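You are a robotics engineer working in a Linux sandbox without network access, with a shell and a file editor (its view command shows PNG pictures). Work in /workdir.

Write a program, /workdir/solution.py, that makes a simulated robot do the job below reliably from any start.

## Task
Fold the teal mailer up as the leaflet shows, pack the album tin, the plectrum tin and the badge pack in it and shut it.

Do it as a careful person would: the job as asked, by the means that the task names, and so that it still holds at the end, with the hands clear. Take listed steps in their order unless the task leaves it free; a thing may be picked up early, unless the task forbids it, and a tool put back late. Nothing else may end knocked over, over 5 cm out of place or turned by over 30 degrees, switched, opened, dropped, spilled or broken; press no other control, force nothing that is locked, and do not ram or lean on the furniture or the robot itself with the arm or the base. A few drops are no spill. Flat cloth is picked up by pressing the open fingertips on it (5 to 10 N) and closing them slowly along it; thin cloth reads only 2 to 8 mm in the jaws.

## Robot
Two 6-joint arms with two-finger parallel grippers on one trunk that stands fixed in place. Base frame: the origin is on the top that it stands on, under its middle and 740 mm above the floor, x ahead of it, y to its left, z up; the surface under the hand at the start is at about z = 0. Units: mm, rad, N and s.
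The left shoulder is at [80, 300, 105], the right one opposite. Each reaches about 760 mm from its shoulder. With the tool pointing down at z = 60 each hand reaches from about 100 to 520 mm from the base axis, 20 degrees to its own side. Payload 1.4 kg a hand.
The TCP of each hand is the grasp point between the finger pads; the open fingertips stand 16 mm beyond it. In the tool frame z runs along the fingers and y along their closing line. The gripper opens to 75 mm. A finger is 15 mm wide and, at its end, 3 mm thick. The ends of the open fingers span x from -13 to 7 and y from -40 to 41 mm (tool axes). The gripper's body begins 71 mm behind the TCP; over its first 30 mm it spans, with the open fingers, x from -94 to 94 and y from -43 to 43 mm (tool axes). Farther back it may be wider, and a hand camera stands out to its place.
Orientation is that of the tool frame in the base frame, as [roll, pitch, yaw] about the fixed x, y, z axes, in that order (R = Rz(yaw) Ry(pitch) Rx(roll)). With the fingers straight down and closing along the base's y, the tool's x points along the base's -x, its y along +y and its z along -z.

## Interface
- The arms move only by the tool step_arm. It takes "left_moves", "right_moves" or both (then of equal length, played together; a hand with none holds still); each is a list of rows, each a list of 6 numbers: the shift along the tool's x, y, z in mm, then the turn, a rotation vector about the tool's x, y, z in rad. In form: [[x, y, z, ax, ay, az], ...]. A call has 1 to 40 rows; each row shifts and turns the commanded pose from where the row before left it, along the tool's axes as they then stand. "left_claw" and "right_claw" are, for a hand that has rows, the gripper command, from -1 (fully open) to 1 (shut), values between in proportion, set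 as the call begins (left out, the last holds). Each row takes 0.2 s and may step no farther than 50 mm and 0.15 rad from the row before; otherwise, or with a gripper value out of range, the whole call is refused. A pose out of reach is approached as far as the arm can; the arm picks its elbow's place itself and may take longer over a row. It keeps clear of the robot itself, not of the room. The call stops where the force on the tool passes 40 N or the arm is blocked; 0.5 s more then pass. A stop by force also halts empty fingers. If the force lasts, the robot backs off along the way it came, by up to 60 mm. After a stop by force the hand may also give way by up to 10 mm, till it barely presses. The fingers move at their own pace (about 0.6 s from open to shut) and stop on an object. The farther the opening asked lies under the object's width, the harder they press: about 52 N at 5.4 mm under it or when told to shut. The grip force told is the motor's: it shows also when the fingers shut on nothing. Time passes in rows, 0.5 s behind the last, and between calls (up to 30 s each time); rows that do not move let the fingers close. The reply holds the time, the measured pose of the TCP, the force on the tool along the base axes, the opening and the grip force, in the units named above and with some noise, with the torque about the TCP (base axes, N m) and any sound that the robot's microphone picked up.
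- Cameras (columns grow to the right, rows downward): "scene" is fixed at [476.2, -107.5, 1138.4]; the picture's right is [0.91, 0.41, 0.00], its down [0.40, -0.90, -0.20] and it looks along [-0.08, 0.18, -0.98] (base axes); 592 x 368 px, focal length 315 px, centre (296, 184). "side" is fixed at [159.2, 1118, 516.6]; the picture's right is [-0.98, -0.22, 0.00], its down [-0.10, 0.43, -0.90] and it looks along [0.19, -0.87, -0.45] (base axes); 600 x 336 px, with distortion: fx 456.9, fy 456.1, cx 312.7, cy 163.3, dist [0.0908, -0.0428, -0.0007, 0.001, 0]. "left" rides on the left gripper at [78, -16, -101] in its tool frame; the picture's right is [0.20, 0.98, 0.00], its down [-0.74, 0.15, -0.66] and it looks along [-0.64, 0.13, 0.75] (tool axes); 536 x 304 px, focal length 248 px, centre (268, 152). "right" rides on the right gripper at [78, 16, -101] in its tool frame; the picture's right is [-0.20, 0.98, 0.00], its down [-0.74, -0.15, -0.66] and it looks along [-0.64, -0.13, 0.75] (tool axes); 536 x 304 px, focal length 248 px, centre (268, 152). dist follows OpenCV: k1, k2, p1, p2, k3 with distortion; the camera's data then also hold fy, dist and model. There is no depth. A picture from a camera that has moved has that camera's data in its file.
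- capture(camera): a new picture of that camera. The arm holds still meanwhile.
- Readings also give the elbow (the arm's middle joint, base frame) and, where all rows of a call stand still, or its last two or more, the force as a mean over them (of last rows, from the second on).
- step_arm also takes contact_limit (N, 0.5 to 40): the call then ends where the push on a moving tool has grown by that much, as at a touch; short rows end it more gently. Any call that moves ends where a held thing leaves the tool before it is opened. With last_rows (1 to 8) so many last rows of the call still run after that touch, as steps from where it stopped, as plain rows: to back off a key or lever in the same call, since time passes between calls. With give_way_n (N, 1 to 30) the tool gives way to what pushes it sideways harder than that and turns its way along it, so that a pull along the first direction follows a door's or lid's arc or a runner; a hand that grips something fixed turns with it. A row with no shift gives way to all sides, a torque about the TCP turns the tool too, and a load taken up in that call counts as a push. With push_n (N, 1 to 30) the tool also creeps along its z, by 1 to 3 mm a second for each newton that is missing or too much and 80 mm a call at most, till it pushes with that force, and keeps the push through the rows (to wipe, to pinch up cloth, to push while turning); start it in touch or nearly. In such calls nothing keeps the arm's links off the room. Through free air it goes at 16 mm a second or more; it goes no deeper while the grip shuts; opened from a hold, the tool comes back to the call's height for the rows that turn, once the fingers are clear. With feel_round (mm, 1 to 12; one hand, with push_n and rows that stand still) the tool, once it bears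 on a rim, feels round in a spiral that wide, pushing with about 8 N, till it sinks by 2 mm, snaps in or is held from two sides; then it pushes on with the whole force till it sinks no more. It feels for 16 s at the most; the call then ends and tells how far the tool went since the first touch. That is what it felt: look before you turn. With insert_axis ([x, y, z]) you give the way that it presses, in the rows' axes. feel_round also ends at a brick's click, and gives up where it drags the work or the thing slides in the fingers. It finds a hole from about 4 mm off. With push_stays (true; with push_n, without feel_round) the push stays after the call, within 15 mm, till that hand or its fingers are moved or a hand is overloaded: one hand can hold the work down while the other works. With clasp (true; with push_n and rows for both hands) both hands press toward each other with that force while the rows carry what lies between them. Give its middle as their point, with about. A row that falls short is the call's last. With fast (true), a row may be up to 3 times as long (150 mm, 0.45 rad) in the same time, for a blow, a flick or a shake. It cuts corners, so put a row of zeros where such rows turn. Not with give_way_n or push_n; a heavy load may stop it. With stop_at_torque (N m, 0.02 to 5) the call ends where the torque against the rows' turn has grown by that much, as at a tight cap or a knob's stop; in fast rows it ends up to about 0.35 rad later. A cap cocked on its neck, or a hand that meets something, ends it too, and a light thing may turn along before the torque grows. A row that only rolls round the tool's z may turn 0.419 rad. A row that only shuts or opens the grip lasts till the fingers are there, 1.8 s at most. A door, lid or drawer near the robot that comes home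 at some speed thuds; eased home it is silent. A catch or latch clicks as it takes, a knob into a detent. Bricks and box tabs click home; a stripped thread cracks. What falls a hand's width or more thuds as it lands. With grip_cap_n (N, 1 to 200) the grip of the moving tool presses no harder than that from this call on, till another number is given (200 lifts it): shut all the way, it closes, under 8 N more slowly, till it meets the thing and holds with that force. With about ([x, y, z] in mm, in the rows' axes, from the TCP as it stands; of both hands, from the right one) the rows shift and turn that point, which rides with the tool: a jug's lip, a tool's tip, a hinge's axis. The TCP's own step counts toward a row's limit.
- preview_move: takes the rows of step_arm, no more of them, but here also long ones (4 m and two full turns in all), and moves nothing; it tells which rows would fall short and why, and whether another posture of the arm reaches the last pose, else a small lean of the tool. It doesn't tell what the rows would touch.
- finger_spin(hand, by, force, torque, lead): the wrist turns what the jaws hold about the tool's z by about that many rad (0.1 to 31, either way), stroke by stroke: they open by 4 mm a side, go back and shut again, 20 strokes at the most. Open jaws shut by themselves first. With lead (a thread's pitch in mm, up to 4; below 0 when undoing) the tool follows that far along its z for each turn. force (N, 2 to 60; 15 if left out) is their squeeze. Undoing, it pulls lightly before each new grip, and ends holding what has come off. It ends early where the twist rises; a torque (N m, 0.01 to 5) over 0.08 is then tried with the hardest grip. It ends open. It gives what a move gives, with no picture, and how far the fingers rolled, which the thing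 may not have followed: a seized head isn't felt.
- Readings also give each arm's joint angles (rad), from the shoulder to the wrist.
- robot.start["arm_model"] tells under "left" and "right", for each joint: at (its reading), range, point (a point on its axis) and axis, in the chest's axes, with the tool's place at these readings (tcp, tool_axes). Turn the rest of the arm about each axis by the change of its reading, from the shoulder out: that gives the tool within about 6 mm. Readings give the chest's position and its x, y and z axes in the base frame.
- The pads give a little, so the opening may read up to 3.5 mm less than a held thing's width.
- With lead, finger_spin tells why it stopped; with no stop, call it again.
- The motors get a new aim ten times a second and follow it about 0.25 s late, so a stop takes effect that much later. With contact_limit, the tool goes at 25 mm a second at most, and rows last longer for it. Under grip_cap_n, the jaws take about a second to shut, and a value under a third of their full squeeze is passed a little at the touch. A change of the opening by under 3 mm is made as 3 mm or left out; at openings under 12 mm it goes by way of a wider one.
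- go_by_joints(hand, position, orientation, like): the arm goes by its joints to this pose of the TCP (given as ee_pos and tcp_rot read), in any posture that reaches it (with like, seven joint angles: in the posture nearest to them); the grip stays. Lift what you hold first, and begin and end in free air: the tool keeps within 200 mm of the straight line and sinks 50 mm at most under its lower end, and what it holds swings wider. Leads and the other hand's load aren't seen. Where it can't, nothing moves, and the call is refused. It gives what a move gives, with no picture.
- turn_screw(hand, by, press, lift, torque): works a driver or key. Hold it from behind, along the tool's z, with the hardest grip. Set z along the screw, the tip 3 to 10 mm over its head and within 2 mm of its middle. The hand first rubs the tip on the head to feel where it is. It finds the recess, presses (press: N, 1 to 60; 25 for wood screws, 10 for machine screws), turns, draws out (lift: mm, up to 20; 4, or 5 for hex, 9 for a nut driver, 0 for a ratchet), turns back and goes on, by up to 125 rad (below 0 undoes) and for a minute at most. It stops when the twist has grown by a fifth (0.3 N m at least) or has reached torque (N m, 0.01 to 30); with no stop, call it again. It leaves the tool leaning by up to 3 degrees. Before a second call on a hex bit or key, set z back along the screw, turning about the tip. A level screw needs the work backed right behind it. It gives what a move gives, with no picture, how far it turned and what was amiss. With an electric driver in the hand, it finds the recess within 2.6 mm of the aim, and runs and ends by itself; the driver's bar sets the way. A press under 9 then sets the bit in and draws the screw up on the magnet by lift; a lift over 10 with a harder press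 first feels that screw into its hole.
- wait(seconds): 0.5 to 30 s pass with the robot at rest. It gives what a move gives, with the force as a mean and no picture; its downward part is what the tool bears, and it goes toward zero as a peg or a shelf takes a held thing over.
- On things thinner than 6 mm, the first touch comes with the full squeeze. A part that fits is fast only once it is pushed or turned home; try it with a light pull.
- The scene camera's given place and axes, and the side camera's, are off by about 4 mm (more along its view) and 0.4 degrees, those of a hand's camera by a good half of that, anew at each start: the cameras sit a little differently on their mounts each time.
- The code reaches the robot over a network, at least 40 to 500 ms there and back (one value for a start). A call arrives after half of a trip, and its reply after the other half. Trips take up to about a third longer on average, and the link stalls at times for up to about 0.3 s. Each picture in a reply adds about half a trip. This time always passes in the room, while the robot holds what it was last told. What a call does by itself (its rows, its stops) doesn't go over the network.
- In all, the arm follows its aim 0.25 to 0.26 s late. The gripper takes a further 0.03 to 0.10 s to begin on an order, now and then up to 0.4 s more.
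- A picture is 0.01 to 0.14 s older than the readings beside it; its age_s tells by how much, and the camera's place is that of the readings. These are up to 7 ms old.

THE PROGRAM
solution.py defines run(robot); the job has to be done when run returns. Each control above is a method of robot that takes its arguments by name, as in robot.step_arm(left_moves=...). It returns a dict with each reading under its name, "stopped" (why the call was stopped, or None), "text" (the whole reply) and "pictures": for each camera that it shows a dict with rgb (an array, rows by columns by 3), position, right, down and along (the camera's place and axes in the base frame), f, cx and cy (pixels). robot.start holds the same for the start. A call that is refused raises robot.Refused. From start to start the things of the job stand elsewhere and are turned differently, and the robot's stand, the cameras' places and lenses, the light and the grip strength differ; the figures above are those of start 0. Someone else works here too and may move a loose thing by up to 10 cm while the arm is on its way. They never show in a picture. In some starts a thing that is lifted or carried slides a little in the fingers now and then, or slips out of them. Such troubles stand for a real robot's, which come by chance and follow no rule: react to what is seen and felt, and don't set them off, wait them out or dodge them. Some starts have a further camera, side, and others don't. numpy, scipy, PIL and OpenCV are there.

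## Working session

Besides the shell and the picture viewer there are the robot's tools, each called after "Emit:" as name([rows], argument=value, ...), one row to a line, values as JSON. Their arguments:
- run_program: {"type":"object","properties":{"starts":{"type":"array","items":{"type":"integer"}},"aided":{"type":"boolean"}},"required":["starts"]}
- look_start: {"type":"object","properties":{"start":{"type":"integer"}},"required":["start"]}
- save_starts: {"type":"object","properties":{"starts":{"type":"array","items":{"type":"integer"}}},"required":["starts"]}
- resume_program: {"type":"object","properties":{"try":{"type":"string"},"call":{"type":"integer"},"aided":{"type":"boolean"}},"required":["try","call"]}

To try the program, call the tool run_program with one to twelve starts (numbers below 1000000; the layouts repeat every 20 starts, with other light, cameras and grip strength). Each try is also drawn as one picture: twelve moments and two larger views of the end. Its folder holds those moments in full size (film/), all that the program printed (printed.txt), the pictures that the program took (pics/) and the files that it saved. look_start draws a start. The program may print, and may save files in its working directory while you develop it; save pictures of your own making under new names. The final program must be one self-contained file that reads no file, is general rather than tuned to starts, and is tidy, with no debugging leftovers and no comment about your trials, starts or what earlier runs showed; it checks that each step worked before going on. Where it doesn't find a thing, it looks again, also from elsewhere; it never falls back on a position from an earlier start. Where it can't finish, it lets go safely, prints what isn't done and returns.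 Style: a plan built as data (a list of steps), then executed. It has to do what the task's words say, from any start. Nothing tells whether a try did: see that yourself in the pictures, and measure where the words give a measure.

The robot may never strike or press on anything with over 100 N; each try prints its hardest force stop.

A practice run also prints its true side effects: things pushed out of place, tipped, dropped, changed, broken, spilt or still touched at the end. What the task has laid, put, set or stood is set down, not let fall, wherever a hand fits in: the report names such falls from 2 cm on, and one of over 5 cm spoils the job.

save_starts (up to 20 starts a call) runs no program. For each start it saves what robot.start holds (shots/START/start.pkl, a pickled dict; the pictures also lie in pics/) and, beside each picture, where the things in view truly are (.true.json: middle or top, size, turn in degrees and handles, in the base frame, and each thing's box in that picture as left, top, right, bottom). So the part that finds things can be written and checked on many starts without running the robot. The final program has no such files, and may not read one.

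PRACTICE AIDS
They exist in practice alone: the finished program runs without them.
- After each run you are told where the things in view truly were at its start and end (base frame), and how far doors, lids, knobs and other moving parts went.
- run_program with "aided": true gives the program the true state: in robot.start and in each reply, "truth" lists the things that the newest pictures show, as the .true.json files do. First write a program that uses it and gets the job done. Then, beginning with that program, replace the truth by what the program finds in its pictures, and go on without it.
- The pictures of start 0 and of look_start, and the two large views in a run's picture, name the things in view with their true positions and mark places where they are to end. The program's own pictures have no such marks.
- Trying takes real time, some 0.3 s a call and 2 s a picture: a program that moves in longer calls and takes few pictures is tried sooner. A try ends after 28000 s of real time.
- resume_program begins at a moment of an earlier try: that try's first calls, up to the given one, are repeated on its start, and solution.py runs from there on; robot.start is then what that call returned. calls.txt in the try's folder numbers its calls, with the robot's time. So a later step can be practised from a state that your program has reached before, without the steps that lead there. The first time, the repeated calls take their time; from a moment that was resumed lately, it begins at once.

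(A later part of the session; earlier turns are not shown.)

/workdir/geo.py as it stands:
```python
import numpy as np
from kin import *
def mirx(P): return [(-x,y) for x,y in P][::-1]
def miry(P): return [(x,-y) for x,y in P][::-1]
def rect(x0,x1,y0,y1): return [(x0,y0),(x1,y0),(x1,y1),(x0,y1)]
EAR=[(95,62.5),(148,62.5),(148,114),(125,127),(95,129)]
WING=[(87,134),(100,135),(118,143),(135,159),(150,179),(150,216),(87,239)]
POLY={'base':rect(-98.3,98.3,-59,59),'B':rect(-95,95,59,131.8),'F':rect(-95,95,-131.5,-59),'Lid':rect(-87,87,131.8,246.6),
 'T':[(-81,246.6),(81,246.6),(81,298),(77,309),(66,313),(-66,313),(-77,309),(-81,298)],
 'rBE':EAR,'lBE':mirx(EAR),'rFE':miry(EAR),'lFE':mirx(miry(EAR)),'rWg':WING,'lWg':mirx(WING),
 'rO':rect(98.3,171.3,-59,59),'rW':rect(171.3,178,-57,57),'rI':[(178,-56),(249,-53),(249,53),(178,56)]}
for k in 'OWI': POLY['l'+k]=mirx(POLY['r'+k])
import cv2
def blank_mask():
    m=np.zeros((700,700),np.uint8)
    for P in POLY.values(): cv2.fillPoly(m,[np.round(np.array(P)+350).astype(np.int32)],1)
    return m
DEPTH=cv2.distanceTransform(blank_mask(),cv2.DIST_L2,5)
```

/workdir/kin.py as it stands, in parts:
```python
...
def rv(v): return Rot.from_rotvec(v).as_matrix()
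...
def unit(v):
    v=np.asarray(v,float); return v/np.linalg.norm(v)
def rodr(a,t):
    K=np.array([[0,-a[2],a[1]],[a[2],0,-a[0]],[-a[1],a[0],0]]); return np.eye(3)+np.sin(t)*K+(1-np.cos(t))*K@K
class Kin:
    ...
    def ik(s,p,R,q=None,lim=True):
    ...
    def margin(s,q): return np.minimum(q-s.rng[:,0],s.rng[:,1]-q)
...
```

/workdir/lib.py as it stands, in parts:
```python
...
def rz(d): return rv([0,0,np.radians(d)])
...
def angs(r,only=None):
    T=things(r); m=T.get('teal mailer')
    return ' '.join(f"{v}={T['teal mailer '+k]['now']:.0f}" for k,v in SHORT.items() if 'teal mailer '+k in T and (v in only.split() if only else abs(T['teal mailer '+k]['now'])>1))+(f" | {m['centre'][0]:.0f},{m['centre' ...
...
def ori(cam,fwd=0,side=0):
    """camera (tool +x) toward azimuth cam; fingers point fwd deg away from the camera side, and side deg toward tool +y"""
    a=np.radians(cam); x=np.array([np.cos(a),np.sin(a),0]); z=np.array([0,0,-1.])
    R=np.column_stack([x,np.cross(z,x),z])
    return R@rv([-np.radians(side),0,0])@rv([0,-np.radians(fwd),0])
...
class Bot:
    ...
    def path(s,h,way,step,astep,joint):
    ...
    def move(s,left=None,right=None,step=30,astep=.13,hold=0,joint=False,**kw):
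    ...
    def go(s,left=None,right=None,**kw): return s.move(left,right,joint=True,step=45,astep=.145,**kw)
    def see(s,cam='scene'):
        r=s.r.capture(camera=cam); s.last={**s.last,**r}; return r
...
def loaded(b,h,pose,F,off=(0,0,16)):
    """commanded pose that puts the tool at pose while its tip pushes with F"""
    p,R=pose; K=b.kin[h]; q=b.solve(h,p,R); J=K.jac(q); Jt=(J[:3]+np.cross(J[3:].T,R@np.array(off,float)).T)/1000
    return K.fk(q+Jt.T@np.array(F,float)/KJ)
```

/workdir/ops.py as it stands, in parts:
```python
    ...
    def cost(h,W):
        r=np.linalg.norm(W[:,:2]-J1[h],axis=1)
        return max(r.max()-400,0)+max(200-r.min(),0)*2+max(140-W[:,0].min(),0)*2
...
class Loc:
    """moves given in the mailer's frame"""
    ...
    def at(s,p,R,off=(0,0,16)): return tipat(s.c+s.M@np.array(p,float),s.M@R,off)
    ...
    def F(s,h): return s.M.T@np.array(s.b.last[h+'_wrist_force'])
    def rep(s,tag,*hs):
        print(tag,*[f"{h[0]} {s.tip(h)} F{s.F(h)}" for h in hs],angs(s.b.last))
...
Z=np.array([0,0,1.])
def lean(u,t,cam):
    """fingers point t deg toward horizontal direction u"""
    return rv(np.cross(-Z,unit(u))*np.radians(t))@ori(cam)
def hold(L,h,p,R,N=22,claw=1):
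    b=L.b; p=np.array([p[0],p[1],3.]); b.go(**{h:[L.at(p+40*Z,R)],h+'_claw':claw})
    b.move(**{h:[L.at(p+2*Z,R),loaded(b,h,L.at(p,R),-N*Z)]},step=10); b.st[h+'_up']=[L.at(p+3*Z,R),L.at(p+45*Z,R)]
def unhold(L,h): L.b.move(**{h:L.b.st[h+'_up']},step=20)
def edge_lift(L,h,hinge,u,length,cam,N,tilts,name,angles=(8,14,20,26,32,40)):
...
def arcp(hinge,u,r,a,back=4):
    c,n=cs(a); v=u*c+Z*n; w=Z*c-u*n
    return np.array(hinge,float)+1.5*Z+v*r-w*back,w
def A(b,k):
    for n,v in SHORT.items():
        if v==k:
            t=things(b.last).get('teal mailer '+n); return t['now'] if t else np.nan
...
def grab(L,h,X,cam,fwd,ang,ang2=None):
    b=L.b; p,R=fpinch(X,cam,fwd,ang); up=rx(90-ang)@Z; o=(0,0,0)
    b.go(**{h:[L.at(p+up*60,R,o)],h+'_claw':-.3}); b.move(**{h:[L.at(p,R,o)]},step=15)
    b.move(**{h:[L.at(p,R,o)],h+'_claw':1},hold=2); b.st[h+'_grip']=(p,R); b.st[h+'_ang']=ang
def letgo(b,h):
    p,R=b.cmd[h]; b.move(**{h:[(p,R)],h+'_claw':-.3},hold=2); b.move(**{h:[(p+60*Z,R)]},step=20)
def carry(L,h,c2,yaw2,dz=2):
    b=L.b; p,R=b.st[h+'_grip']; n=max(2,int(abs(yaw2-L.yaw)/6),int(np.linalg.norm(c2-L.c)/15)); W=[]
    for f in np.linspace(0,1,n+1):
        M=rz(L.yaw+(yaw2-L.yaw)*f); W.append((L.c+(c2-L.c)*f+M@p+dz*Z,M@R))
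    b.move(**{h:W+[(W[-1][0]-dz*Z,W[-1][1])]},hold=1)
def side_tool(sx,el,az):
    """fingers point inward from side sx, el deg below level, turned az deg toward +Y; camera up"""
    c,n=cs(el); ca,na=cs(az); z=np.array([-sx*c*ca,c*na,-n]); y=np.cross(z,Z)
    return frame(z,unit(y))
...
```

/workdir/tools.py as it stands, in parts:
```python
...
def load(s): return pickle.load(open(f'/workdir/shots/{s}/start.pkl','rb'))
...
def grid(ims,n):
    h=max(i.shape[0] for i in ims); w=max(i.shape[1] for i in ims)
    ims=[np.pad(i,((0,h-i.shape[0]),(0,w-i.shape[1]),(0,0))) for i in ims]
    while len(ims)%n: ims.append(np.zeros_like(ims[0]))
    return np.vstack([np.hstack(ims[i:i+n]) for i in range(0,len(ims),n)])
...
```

View /workdir/tmp/a.png

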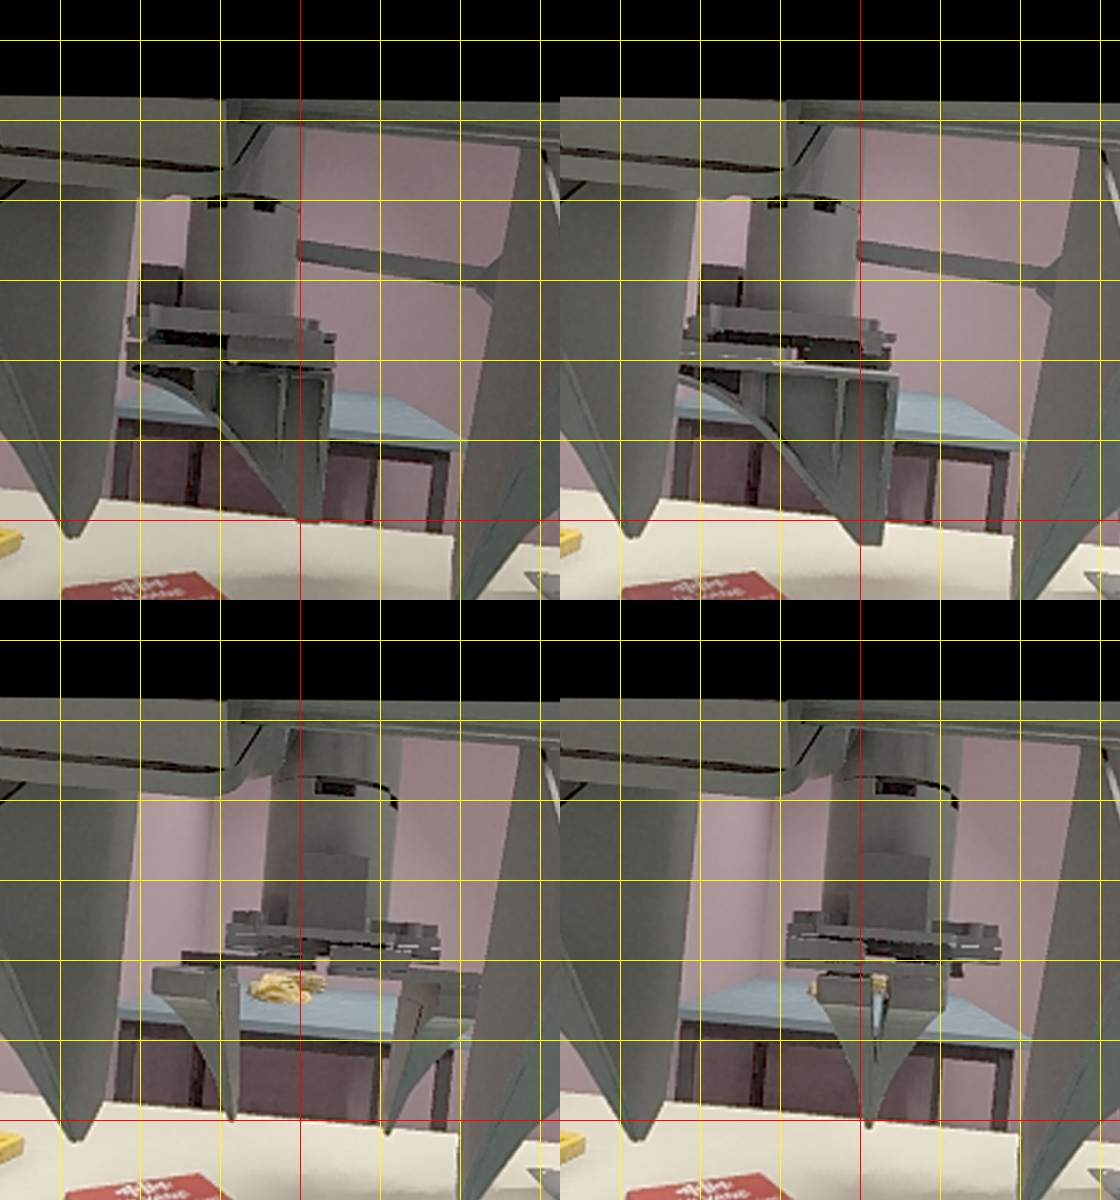

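```bash
cd /workdir
cat > model.py <<'E'
import numpy as np, cv2, pickle
from kin import *
from geo import POLY
def cs(a): return np.cos(np.radians(a)),np.sin(np.radians(a))
# name: parent, hinge point (flat), outward direction
TREE={'base':None,'F':('base',(0,-59),(0,-1)),'B':('base',(0,59),(0,1)),'Lid':('B',(0,131.8),(0,1)),'T':('Lid',(0,246.6),(0,1))}
for s,k in ((1,'r'),(-1,'l')):
    TREE.update({k+'FE':('F',(95*s,0),(s,0)),k+'BE':('B',(95*s,0),(s,0)),k+'Wg':('Lid',(87*s,0),(s,0)),k+'O':('base',(98.3*s,0),(s,0)),k+'W':(k+'O',(171.3*s,0),(s,0)),k+'I':(k+'W',(178*s,0),(s,0))})
def frames(ang):
    T={'base':(np.eye(3),np.array([0,0,1.5]))}
    for k,v in TREE.items():
        if v is None: continue
        R,t=T[v[0]]; h=np.array([*v[1],0.]); r=rodr(np.cross([*v[2],0.],[0,0,1.]),np.radians(ang.get(k,0)))
        T[k]=(R@r,t+R@(h-r@h))
    return T
def pdist(P,poly):
    poly=np.array(poly,float); a=poly; b=np.roll(poly,-1,0); e=b-a
    d=P[:,None,:2]-a; t=np.clip((d*e).sum(2)/(e*e).sum(1),0,1); dd=np.linalg.norm(d-t[...,None]*e,axis=2).min(1)
    cr=e[:,0]*d[...,1]-e[:,1]*d[...,0]; ins=(cr>=0).all(1)|(cr<=0).all(1)
    return np.where(ins,-dd,dd)
def clear(P,ang,skip=()):
    """least distance of the points to each panel"""
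    out={}
    for k,(R,t) in frames(ang).items():
        if k in skip: continue
        Q=(P-t)@R; d=pdist(Q,POLY[k]); z=np.abs(Q[:,2])
        D=np.hypot(np.maximum(d,0),z)-1.5
        near=(d<0)&(z<3.5)
        out[k]=min(D.min(),d[near].min() if near.any() and (Q[d<0,2].min()<0<Q[d<0,2].max()) else 1e3)
    out['table']=P[:,2].min(); return out
def ring(x0,x1,y0,y1,z,st=5):
    xs=np.linspace(x0,x1,max(2,int((x1-x0)/st)+2)); ys=np.linspace(y0,y1,max(2,int(abs(y1-y0)/st)+2))
    return [(x,y,z) for x in xs for y in (y0,y1)]+[(x,y,z) for x in (x0,x1) for y in ys]
def hand(h,w=0,st=6):
    P=[]; H=[0,30,55,68,73,80]
    for k in np.arange(0,80,st):
        x0=np.interp(k,H,[-8,-30,-48,-70,-94,-94]); x1=np.interp(k,H,[7,8,10,11,11,11]); t=np.interp(k,H,[3,10,20,25,27,27])
        if w<4: P+=ring(x0,x1,-t,t,16-k,st)
        else: P+=ring(x0,x1,w/2,w/2+t,16-k,st)+ring(x0,x1,-w/2-t,-w/2,16-k,st)
    for k in (82,93,105): P+=ring(-94,8,-43,43,16-k,st*1.5)
    for k in (115,125): P+=ring(-90,-65,-20,20,16-k,st*2)
    for k in np.arange(115,215,14): P+=[(-42+31*np.cos(a),31*np.sin(a),16-k) for a in np.linspace(0,6.28,14)]
    c=np.array([84,16 if h=='right' else -16,-108.])
    for k in (-14,0,14): P+=ring(c[0]-14,c[0]+14,c[1]-14,c[1]+14,c[2]+k,st*1.5)
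    P+=[tuple(np.array([-8,0,-120.])*(1-f)+c*f) for f in np.linspace(0,1,12)]
    return np.array(P,float)
AM=pickle.load(open('/workdir/shots/0/start.pkl','rb'))['arm_model']; KIN={h:Kin(AM[h]) for h in ('left','right')}
def reach(h,p,R,q0=None):
    K=KIN[h]; best=None
    for q in ([q0] if q0 is not None else [])+[K.at,np.r_[K.at[:5],1.5],np.r_[K.at[:5],-1.5]]:
        q,e=K.ik(p,R,q)
        if best is None or e<best[1]: best=(q,e)
        if e<.5: break
    return best[0],best[1],K.margin(best[0])
def draw(ang,clouds,views=((-60,25),(0,89.9),(0,5),(-90,5)),sc=1.3,ctr=(0,0,70),size=(520,420)):
    ims=[]; T=frames(ang)
    for az,el in views:
        ca,sa=cs(az); ce,se=cs(el); f=np.array([sa*ce,ca*ce,-se]); r=np.array([ca,-sa,0]); d=np.cross(f,r); V=np.array([r,d,f])
        im=np.full((size[1],size[0],3),255,np.uint8); pr=lambda P:((np.array(P)-ctr)@V.T*sc+[size[0]/2,size[1]/2,0])
        L=[]
        for k,(R,t) in T.items():
            Q=pr(np.c_[np.array(POLY[k],float),np.zeros(len(POLY[k]))]@R.T+t); L.append((Q[:,2].mean(),Q))
        for _,Q in sorted(L,key=lambda x:-x[0]):
            q=Q[:,:2].round().astype('i4'); o=im.copy(); cv2.fillPoly(o,[q],(120,200,200)); im=cv2.addWeighted(o,.45,im,.55,0); cv2.polylines(im,[q],1,(0,90,90),1,16)
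        for P,col in zip(clouds,((220,0,0),(0,0,220),(0,140,0),(200,0,200))):
            for x,y,_ in pr(P): cv2.circle(im,(int(x),int(y)),0,col,-1)
        ims.append(im)
    return ims
E
cat > tmp/ear.py <<'E'
import sys; sys.path.insert(0,'/workdir')
from model import *
from lib import rz
np.set_printoptions(precision=2,suppress=True,linewidth=170)
C=np.array([265,0,0.]); M=rz(-90); Z=np.array([0,0,1.])
def tool(sx,el,az,roll):
    """pointing inward from side sx, az toward +Y; roll 0 = camera toward -Y, 90 = camera down, -90 up"""
    c,n=cs(el); ca,na=cs(az); z=np.array([-sx*c*ca,c*na,-n]); hx=unit(np.cross(z,Z)); hx*=np.sign(hx@[-sx*na,-ca,0]); dn=unit(-Z-z*(-Z@z))
    x=hx*cs(roll)[0]+dn*cs(roll)[1]; return np.column_stack([x,np.cross(z,x),z])
if __name__=='__main__':
  h='right'; HP=hand(h,0,8); sx=1
  for sy,name in ((1,'rBE'),(-1,'rFE')):
    for th,r,s,W in ((-25,38,25,80),(20,38,22,90),(60,38,22,92),(100,38,24,85),(135,38,24,78),(160,38,22,72)):
        if sy<0: W=88
        ang={'B':W if sy>0 else 80,'F':88,'Lid':0,'T':13,name:th,'rFE' if sy>0 else 'rBE':-17 if sy>0 else 90}
        R,t=frames(ang)[name]; tip=R@[95+r,sy*(59+s),-7]+t; res=[]
        for el in range(20,85,10):
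            for az in range(-50,71,15):
                for roll in range(-60,121,30):
                    Rt=tool(sx,el,az,roll); p=tip-16*Rt[:,2]; P=p+HP@Rt.T; far=P[HP[:,2]<-8]
                    if far[:,2].min()<8: continue
                    c=clear(far,ang,('lO','lW','lI','lFE','lBE','lWg','T','rW')); ce=c.pop(name); k=min(c,key=c.get)
                    res.append((min(c[k],ce+12,25),el,az,roll,k,round(ce),p,Rt))
        res.sort(key=lambda x:-x[0]); n=0; print(name,th,'tip',tip)
        for x in res:
            q,e,m=reach(h,C+M@x[6],M@x[7])
            if e<1 and m.min()>.1:
                print('   %.0f'%x[0],x[1:6],'m %.2f'%m.min()); n+=1
                if n>5: break
E
time python tmp/ear.py
```

```text
rBE -25 tip [126.48  85.4   22.23]
   23 (30, 40, 0, 'rI', 11) m 0.28
   21 (40, 70, 0, 'rWg', 13) m 0.23
   20 (30, 25, 0, 'rI', 8) m 0.50
   18 (40, 55, 0, 'rWg', 11) m 0.29
   18 (30, 25, 30, 'rWg', 6) m 0.52
   17 (30, 10, 0, 'rI', 5) m 0.53
rBE 20 tip [133.1   52.58  23.5 ]
   25 (30, -20, 0, 'rO', 15) m 0.37
   25 (30, -20, 30, 'rO', 17) m 0.37
   25 (30, -5, 30, 'rO', 13) m 0.49
   23 (30, -5, 0, 'rI', 11) m 0.49
   21 (30, 10, 30, 'rO', 9) m 0.53
   20 (40, -35, 0, 'rWg', 15) m 0.19
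rBE 60 tip [120.06  28.84  22.46]
   23 (30, -5, 0, 'rI', 23) m 0.49
   23 (30, 10, 0, 'rI', 18) m 0.54
   23 (30, 25, 0, 'rI', 14) m 0.27
   22 (40, 25, 0, 'rWg', 10) m 0.40
   21 (30, -20, 0, 'rWg', 26) m 0.49
   18 (30, -35, 0, 'rWg', 25) m 0.15
rBE 100 tip [95.3  22.6  28.78]
   23 (30, 25, 0, 'rWg', 25) m 0.25
   23 (40, 40, 0, 'rWg', 17) m 0.24
   22 (50, 40, -30, 'rFE', 14) m 0.32
   22 (50, 25, -60, 'rI', 18) m 0.12
   20 (60, 40, -30, 'rWg', 9) m 0.31
   20 (40, 55, 60, 'rWg', 14) m 0.31
rBE 135 tip [73.08 32.87 31.59]
   25 (50, 25, 120, 'rWg', 14) m 0.59
   25 (50, 40, -30, 'rFE', 21) m 0.25
   24 (40, 55, 30, 'rWg', 23) m 0.32
   24 (50, 70, 60, 'rWg', 12) m 0.60
   23 (30, 40, 0, 'rFE', 29) m 0.14
   23 (40, 25, 120, 'rI', 19) m 0.41
rBE 160 tip [61.69 47.18 28.47]
   25 (50, 40, 120, 'B', 19) m 0.63
   25 (60, 40, 120, 'B', 13) m 0.83
   24 (60, 55, 120, 'Lid', 12) m 0.86
   22 (50, 25, 120, 'rWg', 18) m 0.65
   21 (40, 25, 90, 'Lid', 14) m 0.53
   20 (50, 55, 120, 'rFE', 18) m 0.67
rFE -25 tip [126.48 -82.26  25.7 ]
   22 (30, -35, 30, 'rBE', 10) m 0.40
   20 (40, 70, 60, 'table', 8) m 0.23
   20 (30, -35, 0, 'rBE', 8) m 0.43
   20 (40, 55, 120, 'table', 8) m 0.21
   20 (40, 70, 120, 'table', 12) m 0.34
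   20 (40, 55, 60, 'table', 8) m 0.15
rFE 20 tip [133.1  -53.35  23.71]
   25 (40, 70, 30, 'table', 16) m 0.11
   25 (50, 40, -30, 'rI', 13) m 0.10
   25 (50, 55, 0, 'F', 13) m 0.14
   23 (30, 10, 0, 'rI', 11) m 0.25
   22 (40, 25, 0, 'rO', 10) m 0.15
   22 (40, 70, 60, 'table', 10) m 0.19
rFE 60 tip [120.06 -30.38  24.51]
   25 (30, 10, 0, 'rI', 22) m 0.31
   25 (30, 10, 30, 'rO', 17) m 0.31
   25 (30, 25, 30, 'rO', 21) m 0.11
   25 (40, 10, 0, 'rWg', 17) m 0.39
   25 (40, 25, 0, 'rO', 21) m 0.20
   25 (40, 25, 30, 'rO', 15) m 0.25
rFE 100 tip [ 95.3  -21.22  26.83]
   25 (40, 25, 0, 'F', 15) m 0.24
   25 (50, 10, -30, 'rBE', 15) m 0.46
   25 (30, 10, 30, 'rBE', 25) m 0.33
   24 (60, 10, -60, 'F', 12) m 0.37
   23 (30, 25, 30, 'F', 19) m 0.13
   23 (60, -5, -60, 'rBE', 11) m 0.64
rFE 135 tip [ 73.08 -28.04  26.6 ]
   16 (50, -5, 60, 'rBE', 9) m 0.70
   16 (50, -5, -60, 'rBE', 12) m 0.55
   15 (40, -5, 90, 'F', 3) m 0.53
   15 (60, -5, -60, 'F', 9) m 0.58
   15 (60, -20, 60, 'rBE', 4) m 0.77
   14 (30, 10, 0, 'rBE', 12) m 0.27
rFE 160 tip [ 61.69 -40.21  24.17]
   14 (70, -50, 30, 'F', 5) m 0.52
   14 (60, -50, 60, 'rBE', 2) m 0.50
   12 (70, -35, 60, 'F', 0) m 0.63
   12 (50, -20, 60, 'F', 9) m 0.82
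   11 (60, -35, 60, 'rBE', 4) m 0.66
   10 (70, -35, 30, 'F', 4) m 0.62
real	0m11.798s
user	0m11.784s
sys	0m0.078s
```

```bash
cd /workdir; cat > tmp/dp.py <<'E'
import sys; sys.path.insert(0,'/workdir'); sys.path.insert(0,'/workdir/tmp')
from ear import *
from lib import ori
from scipy.spatial import cKDTree
def dp(h,stages,grid,other=None,w=0,wturn=.12,cap=20,skip=('lO','lW','lI','lFE','lBE','lWg'),own=12):
    sx=1 if h=='right' else -1
    HP=hand(h,w,8); Rs=[tool(sx,*g) for g in grid]; Q=Rot.from_matrix(Rs).as_quat(); D=np.degrees(2*np.arccos(np.clip(np.abs(Q@Q.T),0,1)))
    tree=cKDTree(other) if other is not None else None; cost=[]; info=[]
    for tip,ang,name in stages:
        cc=np.full(len(grid),1e3); ii=[None]*len(grid); q=None
        for i,Rt in enumerate(Rs):
            p=tip-16*Rt[:,2]; P=p+HP@Rt.T; far=P[HP[:,2]<-8]
            if far[:,2].min()<5: continue
            c=clear(far,ang,skip); c[name]+=own
            if tree: c['other']=tree.query(P)[0].min()-25
            k=min(c,key=c.get)
            if c[k]<-5: continue
            q,e,m=reach(h,C+M@p,M@Rt,q)
            if e>1: q=None; continue
            cc[i]=max(cap-c[k],0)**2/10+max(.35-m.min(),0)**2*300; ii[i]=(k,round(c[k]),round(m.min(),2))
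        cost.append(cc); info.append(ii)
    V=cost[0]; back=[]
    for cc in cost[1:]:
        T=V[:,None]+wturn*D**2/10; back.append(T.argmin(0)); V=T.min(0)+cc
    i=V.argmin(); path=[i]
    for bk in back[::-1]: path.append(bk[path[-1]])
    path=path[::-1]; print('total %.0f'%V.min())
    for st,i,ii in zip(stages,path,info): print('  ',st[0],grid[i],ii[i])
    return [grid[i] for i in path]
def holder(X,fwd,ang=88,h='left'):
    c,n=cs(ang); R=rv([np.radians(90-ang),0,0])@ori(180 if h=='left' else 0,fwd); return np.array([X,-59-58*c,1.5+58*n])+hand(h,3,8)@R.T
if __name__=='__main__':
    G=[(el,az,ro) for el in (25,32,40,48,56,66) for az in range(-48,73,12) for ro in range(-60,121,20)]
    first=sys.argv[1]
    for sy,name in ((1,'rBE'),(-1,'rFE')):
        S=[]
        for th,r,s,W in ((-30,38,28,80),(20,38,24,90),(60,38,24,92),(100,38,24,85),(135,38,24,78),(160,38,22,72)):
            if sy<0: W=88; s+=12
            ang={'B':W if sy>0 else 80,'F':88,'Lid':0,'T':13,name:th,'rFE' if sy>0 else 'rBE':-17 if name==first else 90}
            R,t=frames(ang)[name]; S.append((R@[95+r,sy*(59+s),-7]+t,ang,name))
        print(first,name); dp('right',S,G,holder(-50,30))
E
(python tmp/dp.py rBE > tmp/o1.txt &  python tmp/dp.py rFE > tmp/o2.txt; wait); cat tmp/o1.txt tmp/o2.txt
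```

```text
rBE rBE
total 13
   [124.41  88.54  24.72] (40, 12, -20) ('rWg', 15, np.float64(0.71))
   [133.1   52.58  25.5 ] (40, 12, -20) ('rBE', 16, np.float64(0.66))
   [120.06  28.77  24.46] (40, 12, -20) ('table', 22, np.float64(0.55))
   [95.3  22.6  28.78] (40, 24, -20) ('rI', 23, np.float64(0.35))
   [73.08 32.87 31.59] (40, 36, -20) ('rWg', 25, np.float64(0.27))
   [61.69 47.18 28.47] (40, 36, -20) ('B', 14, np.float64(0.33))
rBE rFE
total 3
   [124.41 -85.44  40.6 ] (40, -12, 80) ('rFE', 22, np.float64(0.48))
   [133.1  -53.84  37.7 ] (40, -12, 80) ('rFE', 20, np.float64(0.57))
   [120.06 -30.87  38.5 ] (40, -12, 80) ('rFE', 27, np.float64(0.65))
   [ 95.3  -21.64  38.83] (40, -12, 80) ('rBE', 24, np.float64(0.69))
   [ 73.08 -28.46  38.59] (40, -12, 80) ('rBE', 21, np.float64(0.67))
   [ 61.69 -40.62  36.16] (40, -24, 80) ('rBE', 16, np.float64(0.68))
rFE rBE
total 34
   [124.41  88.54  24.72] (40, 12, -20) ('rWg', 15, np.float64(0.71))
   [133.1   52.58  25.5 ] (40, 12, -20) ('rBE', 16, np.float64(0.66))
   [120.06  28.77  24.46] (40, 12, -20) ('table', 22, np.float64(0.55))
   [95.3  22.6  28.78] (40, 24, -20) ('rFE', 21, np.float64(0.35))
   [73.08 32.87 31.59] (32, 24, -20) ('rI', 11, np.float64(0.29))
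   [61.69 47.18 28.47] (32, 24, -20) ('B', 7, np.float64(0.35))
rFE rFE
total 1
   [124.41 -85.44  40.6 ] (40, -24, 80) ('rFE', 22, np.float64(0.59))
   [133.1  -53.84  37.7 ] (40, -24, 80) ('rFE', 21, np.float64(0.51))
   [120.06 -30.87  38.5 ] (40, -24, 80) ('rFE', 24, np.float64(0.55))
   [ 95.3  -21.64  38.83] (40, -24, 80) ('rWg', 27, np.float64(0.64))
   [ 73.08 -28.46  38.59] (40, -24, 80) ('rFE', 26, np.float64(0.67))
   [ 61.69 -40.62  36.16] (40, -24, 80) ('F', 17, np.float64(0.68))
```

```bash
cd /workdir; python - <<'E'
s=open('ops.py').read()
s=s[:s.index('def side_tool')]
s+='''
def tool(sx,el,az,roll):
    """pointing inward from side sx, az toward +Y; roll 0 = camera toward -Y, 90 = camera down, -90 up"""
    c,n=cs(el); ca,na=cs(az); z=np.array([-sx*c*ca,c*na,-n]); hx=unit(np.cross(z,Z)); hx*=np.sign(hx@[-sx*na,-ca,0]); dn=unit(-Z-z*(-Z@z))
    x=hx*cs(roll)[0]+dn*cs(roll)[1]; return np.column_stack([x,np.cross(z,x),z])
SX={'left':-1,'right':1}
def run_path(L,h,path,name,step=12,claw=1,first=True):
    """path: segments of (X,Y,z,el,az,roll[,F]) for the right side, mirrored for the left hand"""
    b=L.b; sx=SX[h]
    def P(X,Y,z,el,az,ro,F=None):
        pose=L.at((sx*X,Y,z),tool(sx,el,az,ro))
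        return pose if F is None else loaded(b,h,pose,L.M@(np.array(F,float)*[sx,1,1]))
    if first: b.go(**{h:[P(*w) for w in path[0]],h+'_claw':claw}); path=path[1:]
    for seg in path:
        b.move(**{h:[P(*w) for w in seg]},step=step)
        print(name,np.array(seg[-1][:3]),'tip',L.tip(h)*[sx,1,1],'F',L.F(h)*[sx,1,1],angs(b.last))
BE=[[(190,110,70,40,12,-20)],[(128,100,27,40,12,-20)],[(133,52,25,40,12,-20)],[(120,29,25,40,12,-20)],[(95,22,29,40,24,-20)],[(73,33,32,40,36,-20)],[(62,47,30,40,36,-20)],[(58,57,28,40,36,-20)],[(56,64,26,40,36,-20)],[(62,25,45,40,36,-20),(80,10,95,40,30,-20),(170,0,110,40,20,-20)]]
FE=[[(200,-60,110,40,-15,80),(170,-110,70,40,-15,80)],[(126,-100,42,40,-15,80)],[(133,-54,38,40,-15,80)],[(120,-31,38,40,-15,80)],[(95,-22,39,40,-15,80)],[(73,-28,39,40,-15,80)],[(62,-41,38,40,-24,80)],[(58,-52,38,40,-24,80)],[(56,-60,38,40,-24,80)],[(62,-25,50,40,-20,80),(80,-10,100,40,-15,80),(170,0,110,40,-15,80)]]
'''
open('ops.py','w').write(s)
E
cat > solution.py <<'E'
import sys
sys.path.insert(0,'/workdir')
from ops import *
def run(robot):
    b=Bot(robot,'027'); L=Loc(b)
    run_path(L,'left',BE,'BE'); b.see('side')
    run_path(L,'left',FE,'FE'); b.see('side')
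    b.see('left'); print(angs(b.see()))
E
```

```text
(no output)
```

Emit:
resume_program(try="027_start0", call=140, aided=true)

```text
start 0: the program crashed; ended at 224 s after 13 calls; force stops 0; side effects: mo box front is still touched; picture: runs/031_start0/film.png
truly, at the start (base frame, mm): teal mailer middle [213.0, 84.0, 2.0], turned -88.0 degrees; album tin middle [390.0, -226.0, 8.0], turned -145.0 degrees; teal mailer inside top [217.0, 84.0, 3.0], turned -88.0 degrees; plectrum tin middle [542.0, -287.0, 8.0], turned -101.0 degrees; badge pack middle [487.0, -135.0, 8.0], turned 1.0 degrees; teal mailer left lid wing middle [398.0, 205.0, 2.0], turned to 0.0 degrees (shut 90.0, open 0.0); teal mailer left back ear middle [302.0, 209.0, 2.0], turned to 0.0 degrees (shut 90.0, open 0.0); teal mailer left inner wall middle [205.0, 298.0, 2.0], turned to 0.0 degrees (shut 90.0, open 0.0); teal mailer left wall top middle [206.0, 259.0, 2.0], turned to 0.0 degrees (shut 90.0, open 0.0); teal mailer lid middle [402.0, 91.0, 2.0], turned to -0.0 degrees (shut 90.0, open 0.0); teal mailer left outer wall middle [208.0, 219.0, 2.0], turned to -0.0 degrees (shut 90.0, open 0.0); teal mailer tuck flap middle [492.0, 94.0, 2.0], turned to -0.0 degrees (shut 90.0, open 0.0); teal mailer back wall middle [308.0, 87.0, 2.0], turned to -0.0 degrees (shut 90.0, open 0.0); teal mailer right inner wall middle [220.0, -130.0, 2.0], turned to 0.0 degrees (shut 90.0, open 0.0); teal mailer right lid wing middle [406.0, -23.0, 2.0], turned to 0.0 degrees (shut 90.0, open 0.0); teal mailer right wall top middle [219.0, -91.0, 2.0], turned to 0.0 degrees (shut 90.0, open 0.0)
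truly, at the end (base frame, mm): teal mailer middle [269.0, -4.0, 2.0], turned -90.0 degrees; album tin middle [231.0, -420.0, 8.0], turned -180.0 degrees; teal mailer inside top [273.0, -5.0, 3.0], turned -90.0 degrees; plectrum tin middle [437.0, -417.0, 8.0], turned -177.0 degrees; badge pack middle [333.0, -421.0, 8.0], turned 0.0 degrees; teal mailer front wall middle [197.0, -4.0, 35.0], turned to 69.1 degrees (shut 90.0, open 0.0); teal mailer right front ear middle [196.0, -125.0, 34.0], turned to -1.0 degrees (shut 90.0, open 0.0); teal mailer left front ear middle [198.0, 117.0, 34.0], turned to -1.0 degrees (shut 90.0, open 0.0); teal mailer left inner wall middle [271.0, 210.0, 2.0], turned to -0.0 degrees (shut 90.0, open 0.0); teal mailer left wall top middle [271.0, 170.0, 2.0], turned to 0.8 degrees (shut 90.0, open 0.0); teal mailer left outer wall middle [270.0, 131.0, 2.0], turned to 0.1 degrees (shut 90.0, open 0.0); teal mailer right outer wall middle [268.0, -139.0, 2.0], turned to 0.0 degrees (shut 90.0, open 0.0); teal mailer left back ear middle [328.0, 93.0, 45.0], turned to 82.8 degrees (shut 90.0, open 0.0); teal mailer right wall top middle [268.0, -179.0, 2.0], turned to 0.0 degrees (shut 90.0, open 0.0); teal mailer back wall middle [349.0, -5.0, 32.0], turned to 55.1 degrees (shut 90.0, open 0.0); teal mailer right back ear middle [348.0, -126.0, 30.0], turned to -0.9 degrees (shut 90.0, open 0.0)
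truly, parts that move: teal mailer left lid wing turns from 90 (shut) to 0 (open) degrees: 0 at the start, 0 to 0.2 on the way, 0.2 at the end; teal mailer left back ear turns from 90 (shut) to 0 (open) degrees: 0 at the start, -0.9 to 163.7 on the way, 82.8 at the end; teal mailer left inner wall turns from 90 (shut) to 0 (open) degrees: 0 at the start, 0 to 0 on the way, -0 at the end; teal mailer left wall top turns from 90 (shut) to 0 (open) degrees: 0 at the start, 0 to 0.8 on the way, 0.8 at the end; teal mailer lid turns from 90 (shut) to 0 (open) degrees: -0 at the start, -0 to 4.8 on the way, 4.8 at the end; teal mailer left outer wall turns from 90 (shut) to 0 (open) degrees: -0 at the start, -0 to 0.1 on the way, 0.1 at the end; teal mailer tuck flap turns from 90 (shut) to 0 (open) degrees: -0 at the start, -0 to -0 on the way, -0 at the end; teal mailer back wall turns from 90 (shut) to 0 (open) degrees: -0 at the start, -0 to 83.3 on the way, 55.1 at the end
BE [128 100  27] tip [128.8 100.6  34.9] F [1.5 1.2 2.6] B=59 F=69 Lid=5 | 267,-2,2 -89 t0
BE [133  52  25] tip [131.4  55.6  27.2] F [0.9 3.6 1.2] B=83 F=70 lBE=17 | 267,-2,2 -89 t0
BE [120  29  25] tip [121.3  35.5  24.6] F [ 3.   4.  -1.7] B=83 F=70 lBE=48 | 267,-2,2 -89 t0
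BE [95 22 29] tip [96.2 22.4 26.8] F [ 1.1  5.8 -0.3] B=68 F=70 Lid=5 lBE=89 | 267,-2,2 -89 t0
BE [73 33 32] tip [74.  29.6 29.4] F [ 1.1  2.4 -0.5] B=66 F=69 Lid=5 lBE=117 | 268,-3,2 -90 t0
BE [62 47 30] tip [64.5 38.  26.1] F [ 3.2 -3.9  0.8] B=62 F=69 Lid=5 lBE=135 | 268,-3,2 -90 t0
BE [58 57 28] tip [60.4 45.1 23.9] F [ 3.5 -4.8  1.2] B=59 F=69 Lid=5 lBE=148 | 269,-4,2 -90 t0
BE [56 64 26] tip [58.  51.6 21.1] F [ 3.5 -5.5  1.3] B=56 F=69 Lid=5 lBE=164 | 269,-4,2 -90 t0
BE [170   0 110] tip [168.6  -2.7 106.7] F [-2.9 -2.  -1.3] B=55 F=69 lBE=83 | 269,-5,2 -90 t0
NOTE 223.6 ["left hand out of reach, approached as far as the arm can: row 9 (row 9: the arm would meet the robot's body; short by 4.0 mm and 0.122 rad)"]
Traceback (most recent call last):
  File "solution.py", line 7, in run
    run_path(L,'left',FE,'FE'); b.see('side')
    ~~~~~~~~^^^^^^^^^^^^^^^^^^
  File "/workdir/ops.py", line 138, in run_path
    if first: b.go(**{h:[P(*w) for w in path[0]],h+'_claw':claw}); path=path[1:]
              ~~~~^^^^^^^^^^^^^^^^^^^^^^^^^^^^^^^^^^^^^^^^^^^^^^^
  File "/workdir/lib.py", line 93, in go
    def go(s,left=None,right=None,**kw): return s.move(left,right,joint=True,step=45,astep=.145,**kw)
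                                                ~~~~~~^^^^^^^^^^^^^^^^^^^^^^^^^^^^^^^^^^^^^^^^^^^^^^^
  File "/workdir/lib.py", line 91, in move
    s.save(); raise RuntimeError('stopped %s'%s.last['stopped'])
              ^^^^^^^^^^^^^^^^^^^^^^^^^^^^^^^^^^^^^^^^^^^^^^^^^^
RuntimeError: stopped None
```

```bash
cd /workdir
cat >> ops.py <<'E'
def front_wall(b,N=19):
    L=Loc(b); b.go(right=[L.at((-40,-170,60),ori(180))])
    RH=lean([0,-1,0],25,170)
    hold(L,'left',(-25,28),RH,19)
    for i in range(4):
        L=Loc(b)
        if edge_lift(L,'right',(-25,-59,0),(0,-1,0),72.5,180,13,(-4,-8),'front wall',(10,18,26,34,45))>8: break
    L=Loc(b); at=L.at
    u=np.array([0,-1.,0]); hg=(-25,-59,0); R=lean(-u,45,180); h='right'
    b.go(right=[at((-25,-150,25),R)]); b.move(right=[at((-25,-145,4),R),at((-25,-119,5),R)],step=10)
    P=lambda a,r,n: loaded(b,h,at(arcp(hg,u,r,a)[0],R),L.M@arcp(hg,u,r,a)[1]*n)
    b.move(right=[P(a,58,4) for a in (25,40,55,70,85,100,115,130,140)],step=14); L.rep('over',h)
    b.move(right=[P(150,60,10),P(160,60,N)],step=6); L.rep('press',h)
    b.move(right=[at((-25,-30,45),R),at((-25,-70,70),R),at((-25,-120,100),R)],step=15); L.rep('rest',h)
    unhold(L,'left')
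def back_wall(b,N=19):
    L=Loc(b); at=L.at; u=np.array([0,1.,0]); R=lean(-u,50,180); RH=lean([0,-1,0],25,170)
    b.go(left=[at((-25,150,90),RH),at((-60,335,60),R)])
    RH=lean([1,0,0],25,-90); b.go(right=[at((-190,-130,100),RH),at((-190,-10,90),RH)])
    hold(L,'right',(-160,15),RH,18)
    hg=(-55,59,0); h='left'
    b.move(left=[at((-55,330,5),R),at((-55,298,6),R)],step=12); L.rep('under',h)
    P=lambda a,r,n=None: loaded(b,h,at(arcp(hg,u,r,a)[0],R),L.M@arcp(hg,u,r,a)[1]*(n or 240/r))
    b.move(left=[P(*x) for x in [(8,238),(16,236),(25,233),(35,230),(45,226),(55,222),(65,218),(80,214),(100,210),(95,150),(92,100),(90,62),(105,60),(120,60),(130,60),(140,60)]],step=20); L.rep('over',h)
    b.move(left=[P(150,60,10),P(160,60,N)],step=6); L.rep('press',h); b.see('side')
    b.move(left=[at((-55,30,45),R),at((-55,70,70),R),at((-55,150,90),R)],step=15); L.rep('rest',h)
    unhold(L,'right')
def turn(b):
    L=Loc(b)
    b.go(left=[(np.array([250,330,150.]),ori(180,10))],right=[L.at((-170,-60,130),ori(200,10))])
    grab(L,'right',-20,180,10,A(b,'F')); L.rep('grab','right')
    carry(L,'right',np.array([310,-30,0.]),-55); print(angs(b.see()))
    letgo(b,'right'); L=Loc(b)
    p,R=b.cmd['right']; b.move(right=[(p+[-20,-20,20],R)])
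    grab(L,'right',55,0,30,A(b,'F')); L.rep('grab','right')
    carry(L,'right',np.array([300,0,0.]),-90); print(angs(b.see()))
BE[0:2]=[[(185,115,70,40,12,-20)],[(122,105,27,40,12,-20)]]
FE[0:2]=[[(190,-60,110,40,-15,80),(160,-112,70,40,-15,80)],[(122,-102,42,40,-15,80)]]
def swap(b,h):
    """hand h takes the front wall over"""
    o='left' if h=='right' else 'right'; sx=SX[h]; L=Loc(b)
    letgo(b,o); b.go(**{o:[L.at((-sx*190,-20,150),tool(-sx,50,10,30))]}); L=Loc(b)
    b.go(**{h:[L.at((sx*150,-60,150),ori(90-90*sx,30))]})
    grab(L,h,sx*55,90-90*sx,30,A(b,'F')); L.rep('grab',h)
E
cat > solution.py <<'E'
import sys
sys.path.insert(0,'/workdir')
from ops import *
def run(robot):
    b=Bot(robot,'022')
    front_wall(b); back_wall(b,20); turn(b); L=Loc(b)
    run_path(L,'left',BE,'BE'); run_path(L,'left',FE,'FE'); b.see('side')
    swap(b,'left'); L=Loc(b)
    run_path(L,'right',BE,'BE'); run_path(L,'right',FE,'FE'); b.see('side')
    print(angs(b.see()))
E
```

```text
(no output)
```

Emit:
resume_program(try="022_start0", call=77, aided=true)

```text
start 0: the program crashed; ended at 200 s after 46 calls; force stops 0; side effects: none; picture: runs/032_start0/film.png
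truly, at the start (base frame, mm): teal mailer middle [213.0, 84.0, 2.0], turned -88.0 degrees; album tin middle [390.0, -226.0, 8.0], turned -145.0 degrees; teal mailer inside top [217.0, 84.0, 3.0], turned -88.0 degrees; plectrum tin middle [542.0, -287.0, 8.0], turned -101.0 degrees; badge pack middle [487.0, -135.0, 8.0], turned 1.0 degrees; teal mailer left lid wing middle [398.0, 205.0, 2.0], turned to 0.0 degrees (shut 90.0, open 0.0); teal mailer left back ear middle [302.0, 209.0, 2.0], turned to 0.0 degrees (shut 90.0, open 0.0); teal mailer left inner wall middle [205.0, 298.0, 2.0], turned to 0.0 degrees (shut 90.0, open 0.0); teal mailer left wall top middle [206.0, 259.0, 2.0], turned to 0.0 degrees (shut 90.0, open 0.0); teal mailer lid middle [402.0, 91.0, 2.0], turned to -0.0 degrees (shut 90.0, open 0.0); teal mailer left outer wall middle [208.0, 219.0, 2.0], turned to -0.0 degrees (shut 90.0, open 0.0); teal mailer tuck flap middle [492.0, 94.0, 2.0], turned to -0.0 degrees (shut 90.0, open 0.0); teal mailer back wall middle [308.0, 87.0, 2.0], turned to -0.0 degrees (shut 90.0, open 0.0); teal mailer right inner wall middle [220.0, -130.0, 2.0], turned to 0.0 degrees (shut 90.0, open 0.0); teal mailer right lid wing middle [406.0, -23.0, 2.0], turned to 0.0 degrees (shut 90.0, open 0.0); teal mailer right wall top middle [219.0, -91.0, 2.0], turned to 0.0 degrees (shut 90.0, open 0.0)
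truly, at the end (base frame, mm): teal mailer middle [379.0, -109.0, 2.0], turned -2.0 degrees; album tin middle [231.0, -420.0, 8.0], turned -180.0 degrees; teal mailer inside top [380.0, -105.0, 3.0], turned -2.0 degrees; plectrum tin middle [437.0, -417.0, 8.0], turned -177.0 degrees; badge pack middle [333.0, -421.0, 8.0], turned 0.0 degrees; teal mailer right front ear middle [496.0, -188.0, 35.0], turned to -19.0 degrees (shut 90.0, open 0.0); teal mailer right inner wall middle [593.0, -118.0, 2.0], turned to 0.0 degrees (shut 90.0, open 0.0); teal mailer right wall top middle [554.0, -117.0, 2.0], turned to 0.1 degrees (shut 90.0, open 0.0); teal mailer right outer wall middle [514.0, -115.0, 2.0], turned to 0.1 degrees (shut 90.0, open 0.0); teal mailer right lid wing middle [497.0, -21.0, 127.0], turned to 0.3 degrees (shut 90.0, open 0.0); teal mailer right back ear middle [504.0, -43.0, 34.0], turned to -4.6 degrees (shut 90.0, open 0.0); teal mailer front wall middle [377.0, -175.0, 37.0], turned to 80.2 degrees (shut 90.0, open 0.0); teal mailer lid middle [383.0, -16.0, 127.0], turned to 4.1 degrees (shut 90.0, open 0.0); teal mailer back wall middle [382.0, -40.0, 37.0], turned to 72.7 degrees (shut 90.0, open 0.0); teal mailer tuck flap middle [384.0, -3.0, 216.0], turned to 12.9 degrees (shut 90.0, open 0.0); teal mailer left lid wing middle [269.0, -11.0, 127.0], turned to 0.6 degrees (shut 90.0, open 0.0)
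truly, parts that move: teal mailer left lid wing turns from 90 (shut) to 0 (open) degrees: 0 at the start, 0 to 1.5 on the way, 0.6 at the end; teal mailer left back ear turns from 90 (shut) to 0 (open) degrees: 0 at the start, -15.2 to 0.2 on the way, -5.2 at the end; teal mailer left inner wall turns from 90 (shut) to 0 (open) degrees: 0 at the start, -0.1 to 0 on the way, -0.1 at the end; teal mailer left wall top turns from 90 (shut) to 0 (open) degrees: 0 at the start, -0.1 to 1.2 on the way, 0.6 at the end; teal mailer lid turns from 90 (shut) to 0 (open) degrees: -0 at the start, -0 to 5.2 on the way, 4.1 at the end; teal mailer left outer wall turns from 90 (shut) to 0 (open) degrees: -0 at the start, -0.1 to 0.1 on the way, -0 at the end; teal mailer tuck flap turns from 90 (shut) to 0 (open) degrees: -0 at the start, -0 to 15.3 on the way, 12.9 at the end; teal mailer back wall turns from 90 (shut) to 0 (open) degrees: -0 at the start, -0 to 144.3 on the way, 72.7 at the end
front wall N13 (-4, -8) z0 -0.8 d 0.6 a0 -0.0 F[ -1.8 -14.7   7. ] | 0.6 | 10: 6.4 d-7 | 18: 12.0 d-8 | 26: 16.9 d-8 | 34: 26.2 d-8 | 45: 10.0 d-24 rest 10.0  342,-83,2 -4 t0
over r [-25.7 -21.2  39.9] F[ 0.8 -4.7  2.7] F=132 | 341,-83,2 -4 t0
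press r [-25.9 -10.3  23.5] F[ 0.5 -7.9 17.3] F=150 lFE=-38 rFE=-38 | 341,-83,2 -4 t0
rest r [ -26.6 -117.7   95.9] F[-1.3  1.9 -2.6] F=80 lFE=-19 rFE=-19 | 341,-83,2 -4 t0
under l [-53.4 305.7   2.5] F[2.3 6.  0.6] F=80 T=15 lFE=-19 lW=1 | 341,-85,2 -4 t0
over l [-57.1  15.3  49. ] F[-0.4  2.4  3.9] B=126 F=80 Lid=5 T=13 lFE=-19 lW=1 | 341,-86,2 -4 t0
press l [-59.9   7.3  31.1] F[-0.   7.5 20.1] B=144 F=80 Lid=5 T=13 lBE=-15 lFE=-19 lW=1 rBE=-15 | 341,-86,2 -4 t0
rest l [-57.4 149.8  83.4] F[-0.4 -0.8 -2.3] B=77 F=80 Lid=4 T=13 lBE=-5 lFE=-19 lW=1 rBE=-5 | 341,-86,2 -4 t0
grab r [-18.  -63.2  49. ] F[-1.2  1.   1.2] B=76 F=80 Lid=4 T=13 lBE=-5 lFE=-19 lWg=2 rFE=-19 | 378,-113,2 0 t0
B=75 F=80 Lid=4 T=13 lBE=-5 lFE=-19 rBE=-5 | 378,-112,2 0 t0
IK right 265 [ 431.2 -190.   117.8] [2.6 1.1 0.3 0.  0.9 0. ]
IK right 190 [ 431.6 -179.7   58.7] [2.8 1.3 1.  0.  1.1 0. ]
NOTE 199.8 ['right hand out of reach, approached as far as the arm can: row 1 (row 1: joint 6 at its end (1 is at the shoulder); short by 12.0 mm and 0.07 rad)']
Traceback (most recent call last):
  File "solution.py", line 6, in run
    front_wall(b); back_wall(b,20); turn(b); L=Loc(b)
                                    ~~~~^^^
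  File "/workdir/ops.py", line 178, in turn
    grab(L,'right',55,0,30,A(b,'F')); L.rep('grab','right')
    ~~~~^^^^^^^^^^^^^^^^^^^^^^^^^^^^
  File "/workdir/ops.py", line 117, in grab
    b.go(**{h:[L.at(p+up*60,R,o)],h+'_claw':-.3}); b.move(**{h:[L.at(p,R,o)]},step=15)
                                                   ~~~~~~^^^^^^^^^^^^^^^^^^^^^^^^^^^^^
  File "/workdir/lib.py", line 91, in move
    s.save(); raise RuntimeError('stopped %s'%s.last['stopped'])
              ^^^^^^^^^^^^^^^^^^^^^^^^^^^^^^^^^^^^^^^^^^^^^^^^^^
RuntimeError: stopped None
```

```bash
cd /workdir; tail -22 runs/032_start0/calls.txt | tr '\n' ';'; python - <<'E'
import pickle,numpy as np
np.set_printoptions(precision=1,suppress=True,linewidth=170)
f=open('runs/032_start0/data.pkl','rb'); D=[]
while True:
    try: D.append(pickle.load(f))
    except EOFError: break
for d in D[-14:]:
    for h,c,m,q,F,T in d: print(h,c[0],m[0],np.round(q,2).tolist(),F)
E
```

```text
102 156.7 s step_arm;103 157.7 s step_arm;104 160.0 s step_arm;105 162.2 s step_arm;106 169.8 s step_arm;107 173.6 s step_arm;108 173.6 s capture;109 177.7 s step_arm;110 179.4 s step_arm;111 179.5 s capture;112 182.1 s step_arm;113 183.4 s step_arm;114 184.8 s step_arm;115 186.2 s step_arm;116 188.9 s step_arm;117 189.0 s capture;118 190.6 s step_arm;119 191.8 s step_arm;120 191.8 s capture;121 192.8 s step_arm;122 199.0 s step_arm;123 199.8 s step_arm;left [286.9 -51.7  44.2] [287.  -52.3  59.1] [0.68, 0.32, 2.04, 0.16, 0.88, 0.83] [-0.2, 2.4, 3.9]
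left [267.8 -27.3 -37.2] [283.8 -60.3  41.4] [0.7, 0.37, 2.04, 0.13, 0.9, 0.84] [0.5, 7.5, 20.1]
left [298.5  81.7 100.3] [296.1  81.5  93.8] [0.32, 0.12, 2.08, 0.68, 0.74, 0.38] [-0.5, -0.8, -2.3]
right [176.7 -57.4  62.5] [176.4 -57.8  56.9] [1.39, 0.15, 2.0, 0.96, 1.99, -0.1] [-0.2, 1.4, -3.5]
left [250. 330. 150.] [249.3 329.7 143.8] [-0.15, -0.29, 1.98, 1.29, 1.54, -0.14] [0.6, -0.8, -1.1]
right [ 165.6 -134.8  145.8] [ 168.  -134.   141.2] [0.95, -0.26, 1.97, 1.31, 1.67, 0.66] [0.9, 1.8, -0.2]
right [ 316.5 -164.3  117.6] [ 312.6 -165.5  116. ] [0.37, 0.0, 1.86, 1.07, 1.49, 0.48] [-4.7, -0.4, -1.5]
right [ 317.2 -153.7   58.6] [ 318.  -160.9   91.2] [0.38, -0.0, 1.96, 0.92, 1.5, 0.5] [-1.2, -4.7, 24.5]
right [ 317.2 -153.7   58.6] [ 316.8 -150.7   64.5] [0.4, 0.05, 2.02, 0.84, 1.47, 0.51] [-1.1, 1.1, 1.2]
right [241.8 -53.3  58.6] [242.  -54.1  58.7] [0.91, 0.0, 2.08, 0.94, 1.77, 1.88] [-0.9, -2.3, -1.7]
right [241.8 -53.3  58.6] [242.  -53.7  58.8] [0.91, 0.0, 2.08, 0.94, 1.77, 1.89] [-0.6, -2.1, -0.8]
right [241.8 -53.3 118.6] [243.3 -53.2 112.6] [0.91, -0.01, 1.88, 1.18, 1.77, 1.88] [0.6, -0.6, -2.4]
right [221.8 -73.3 138.6] [224.7 -69.1 136.6] [0.92, -0.11, 1.88, 1.26, 1.77, 1.9] [2.2, 0.1, -0.3]
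right [ 598.  -205.9  164.4] [ 596.7 -210.1  162.6] [0.03, 0.9, 0.46, 1.49, 0.91, -2.04] [-9.9, 1.4, -3.8]
right [ 431.6 -179.7   58.7] [ 595.5 -209.7  158.2] [0.04, 0.9, 0.5, 1.48, 0.91, -2.05] [3.8, -0.4, 0.8]
```

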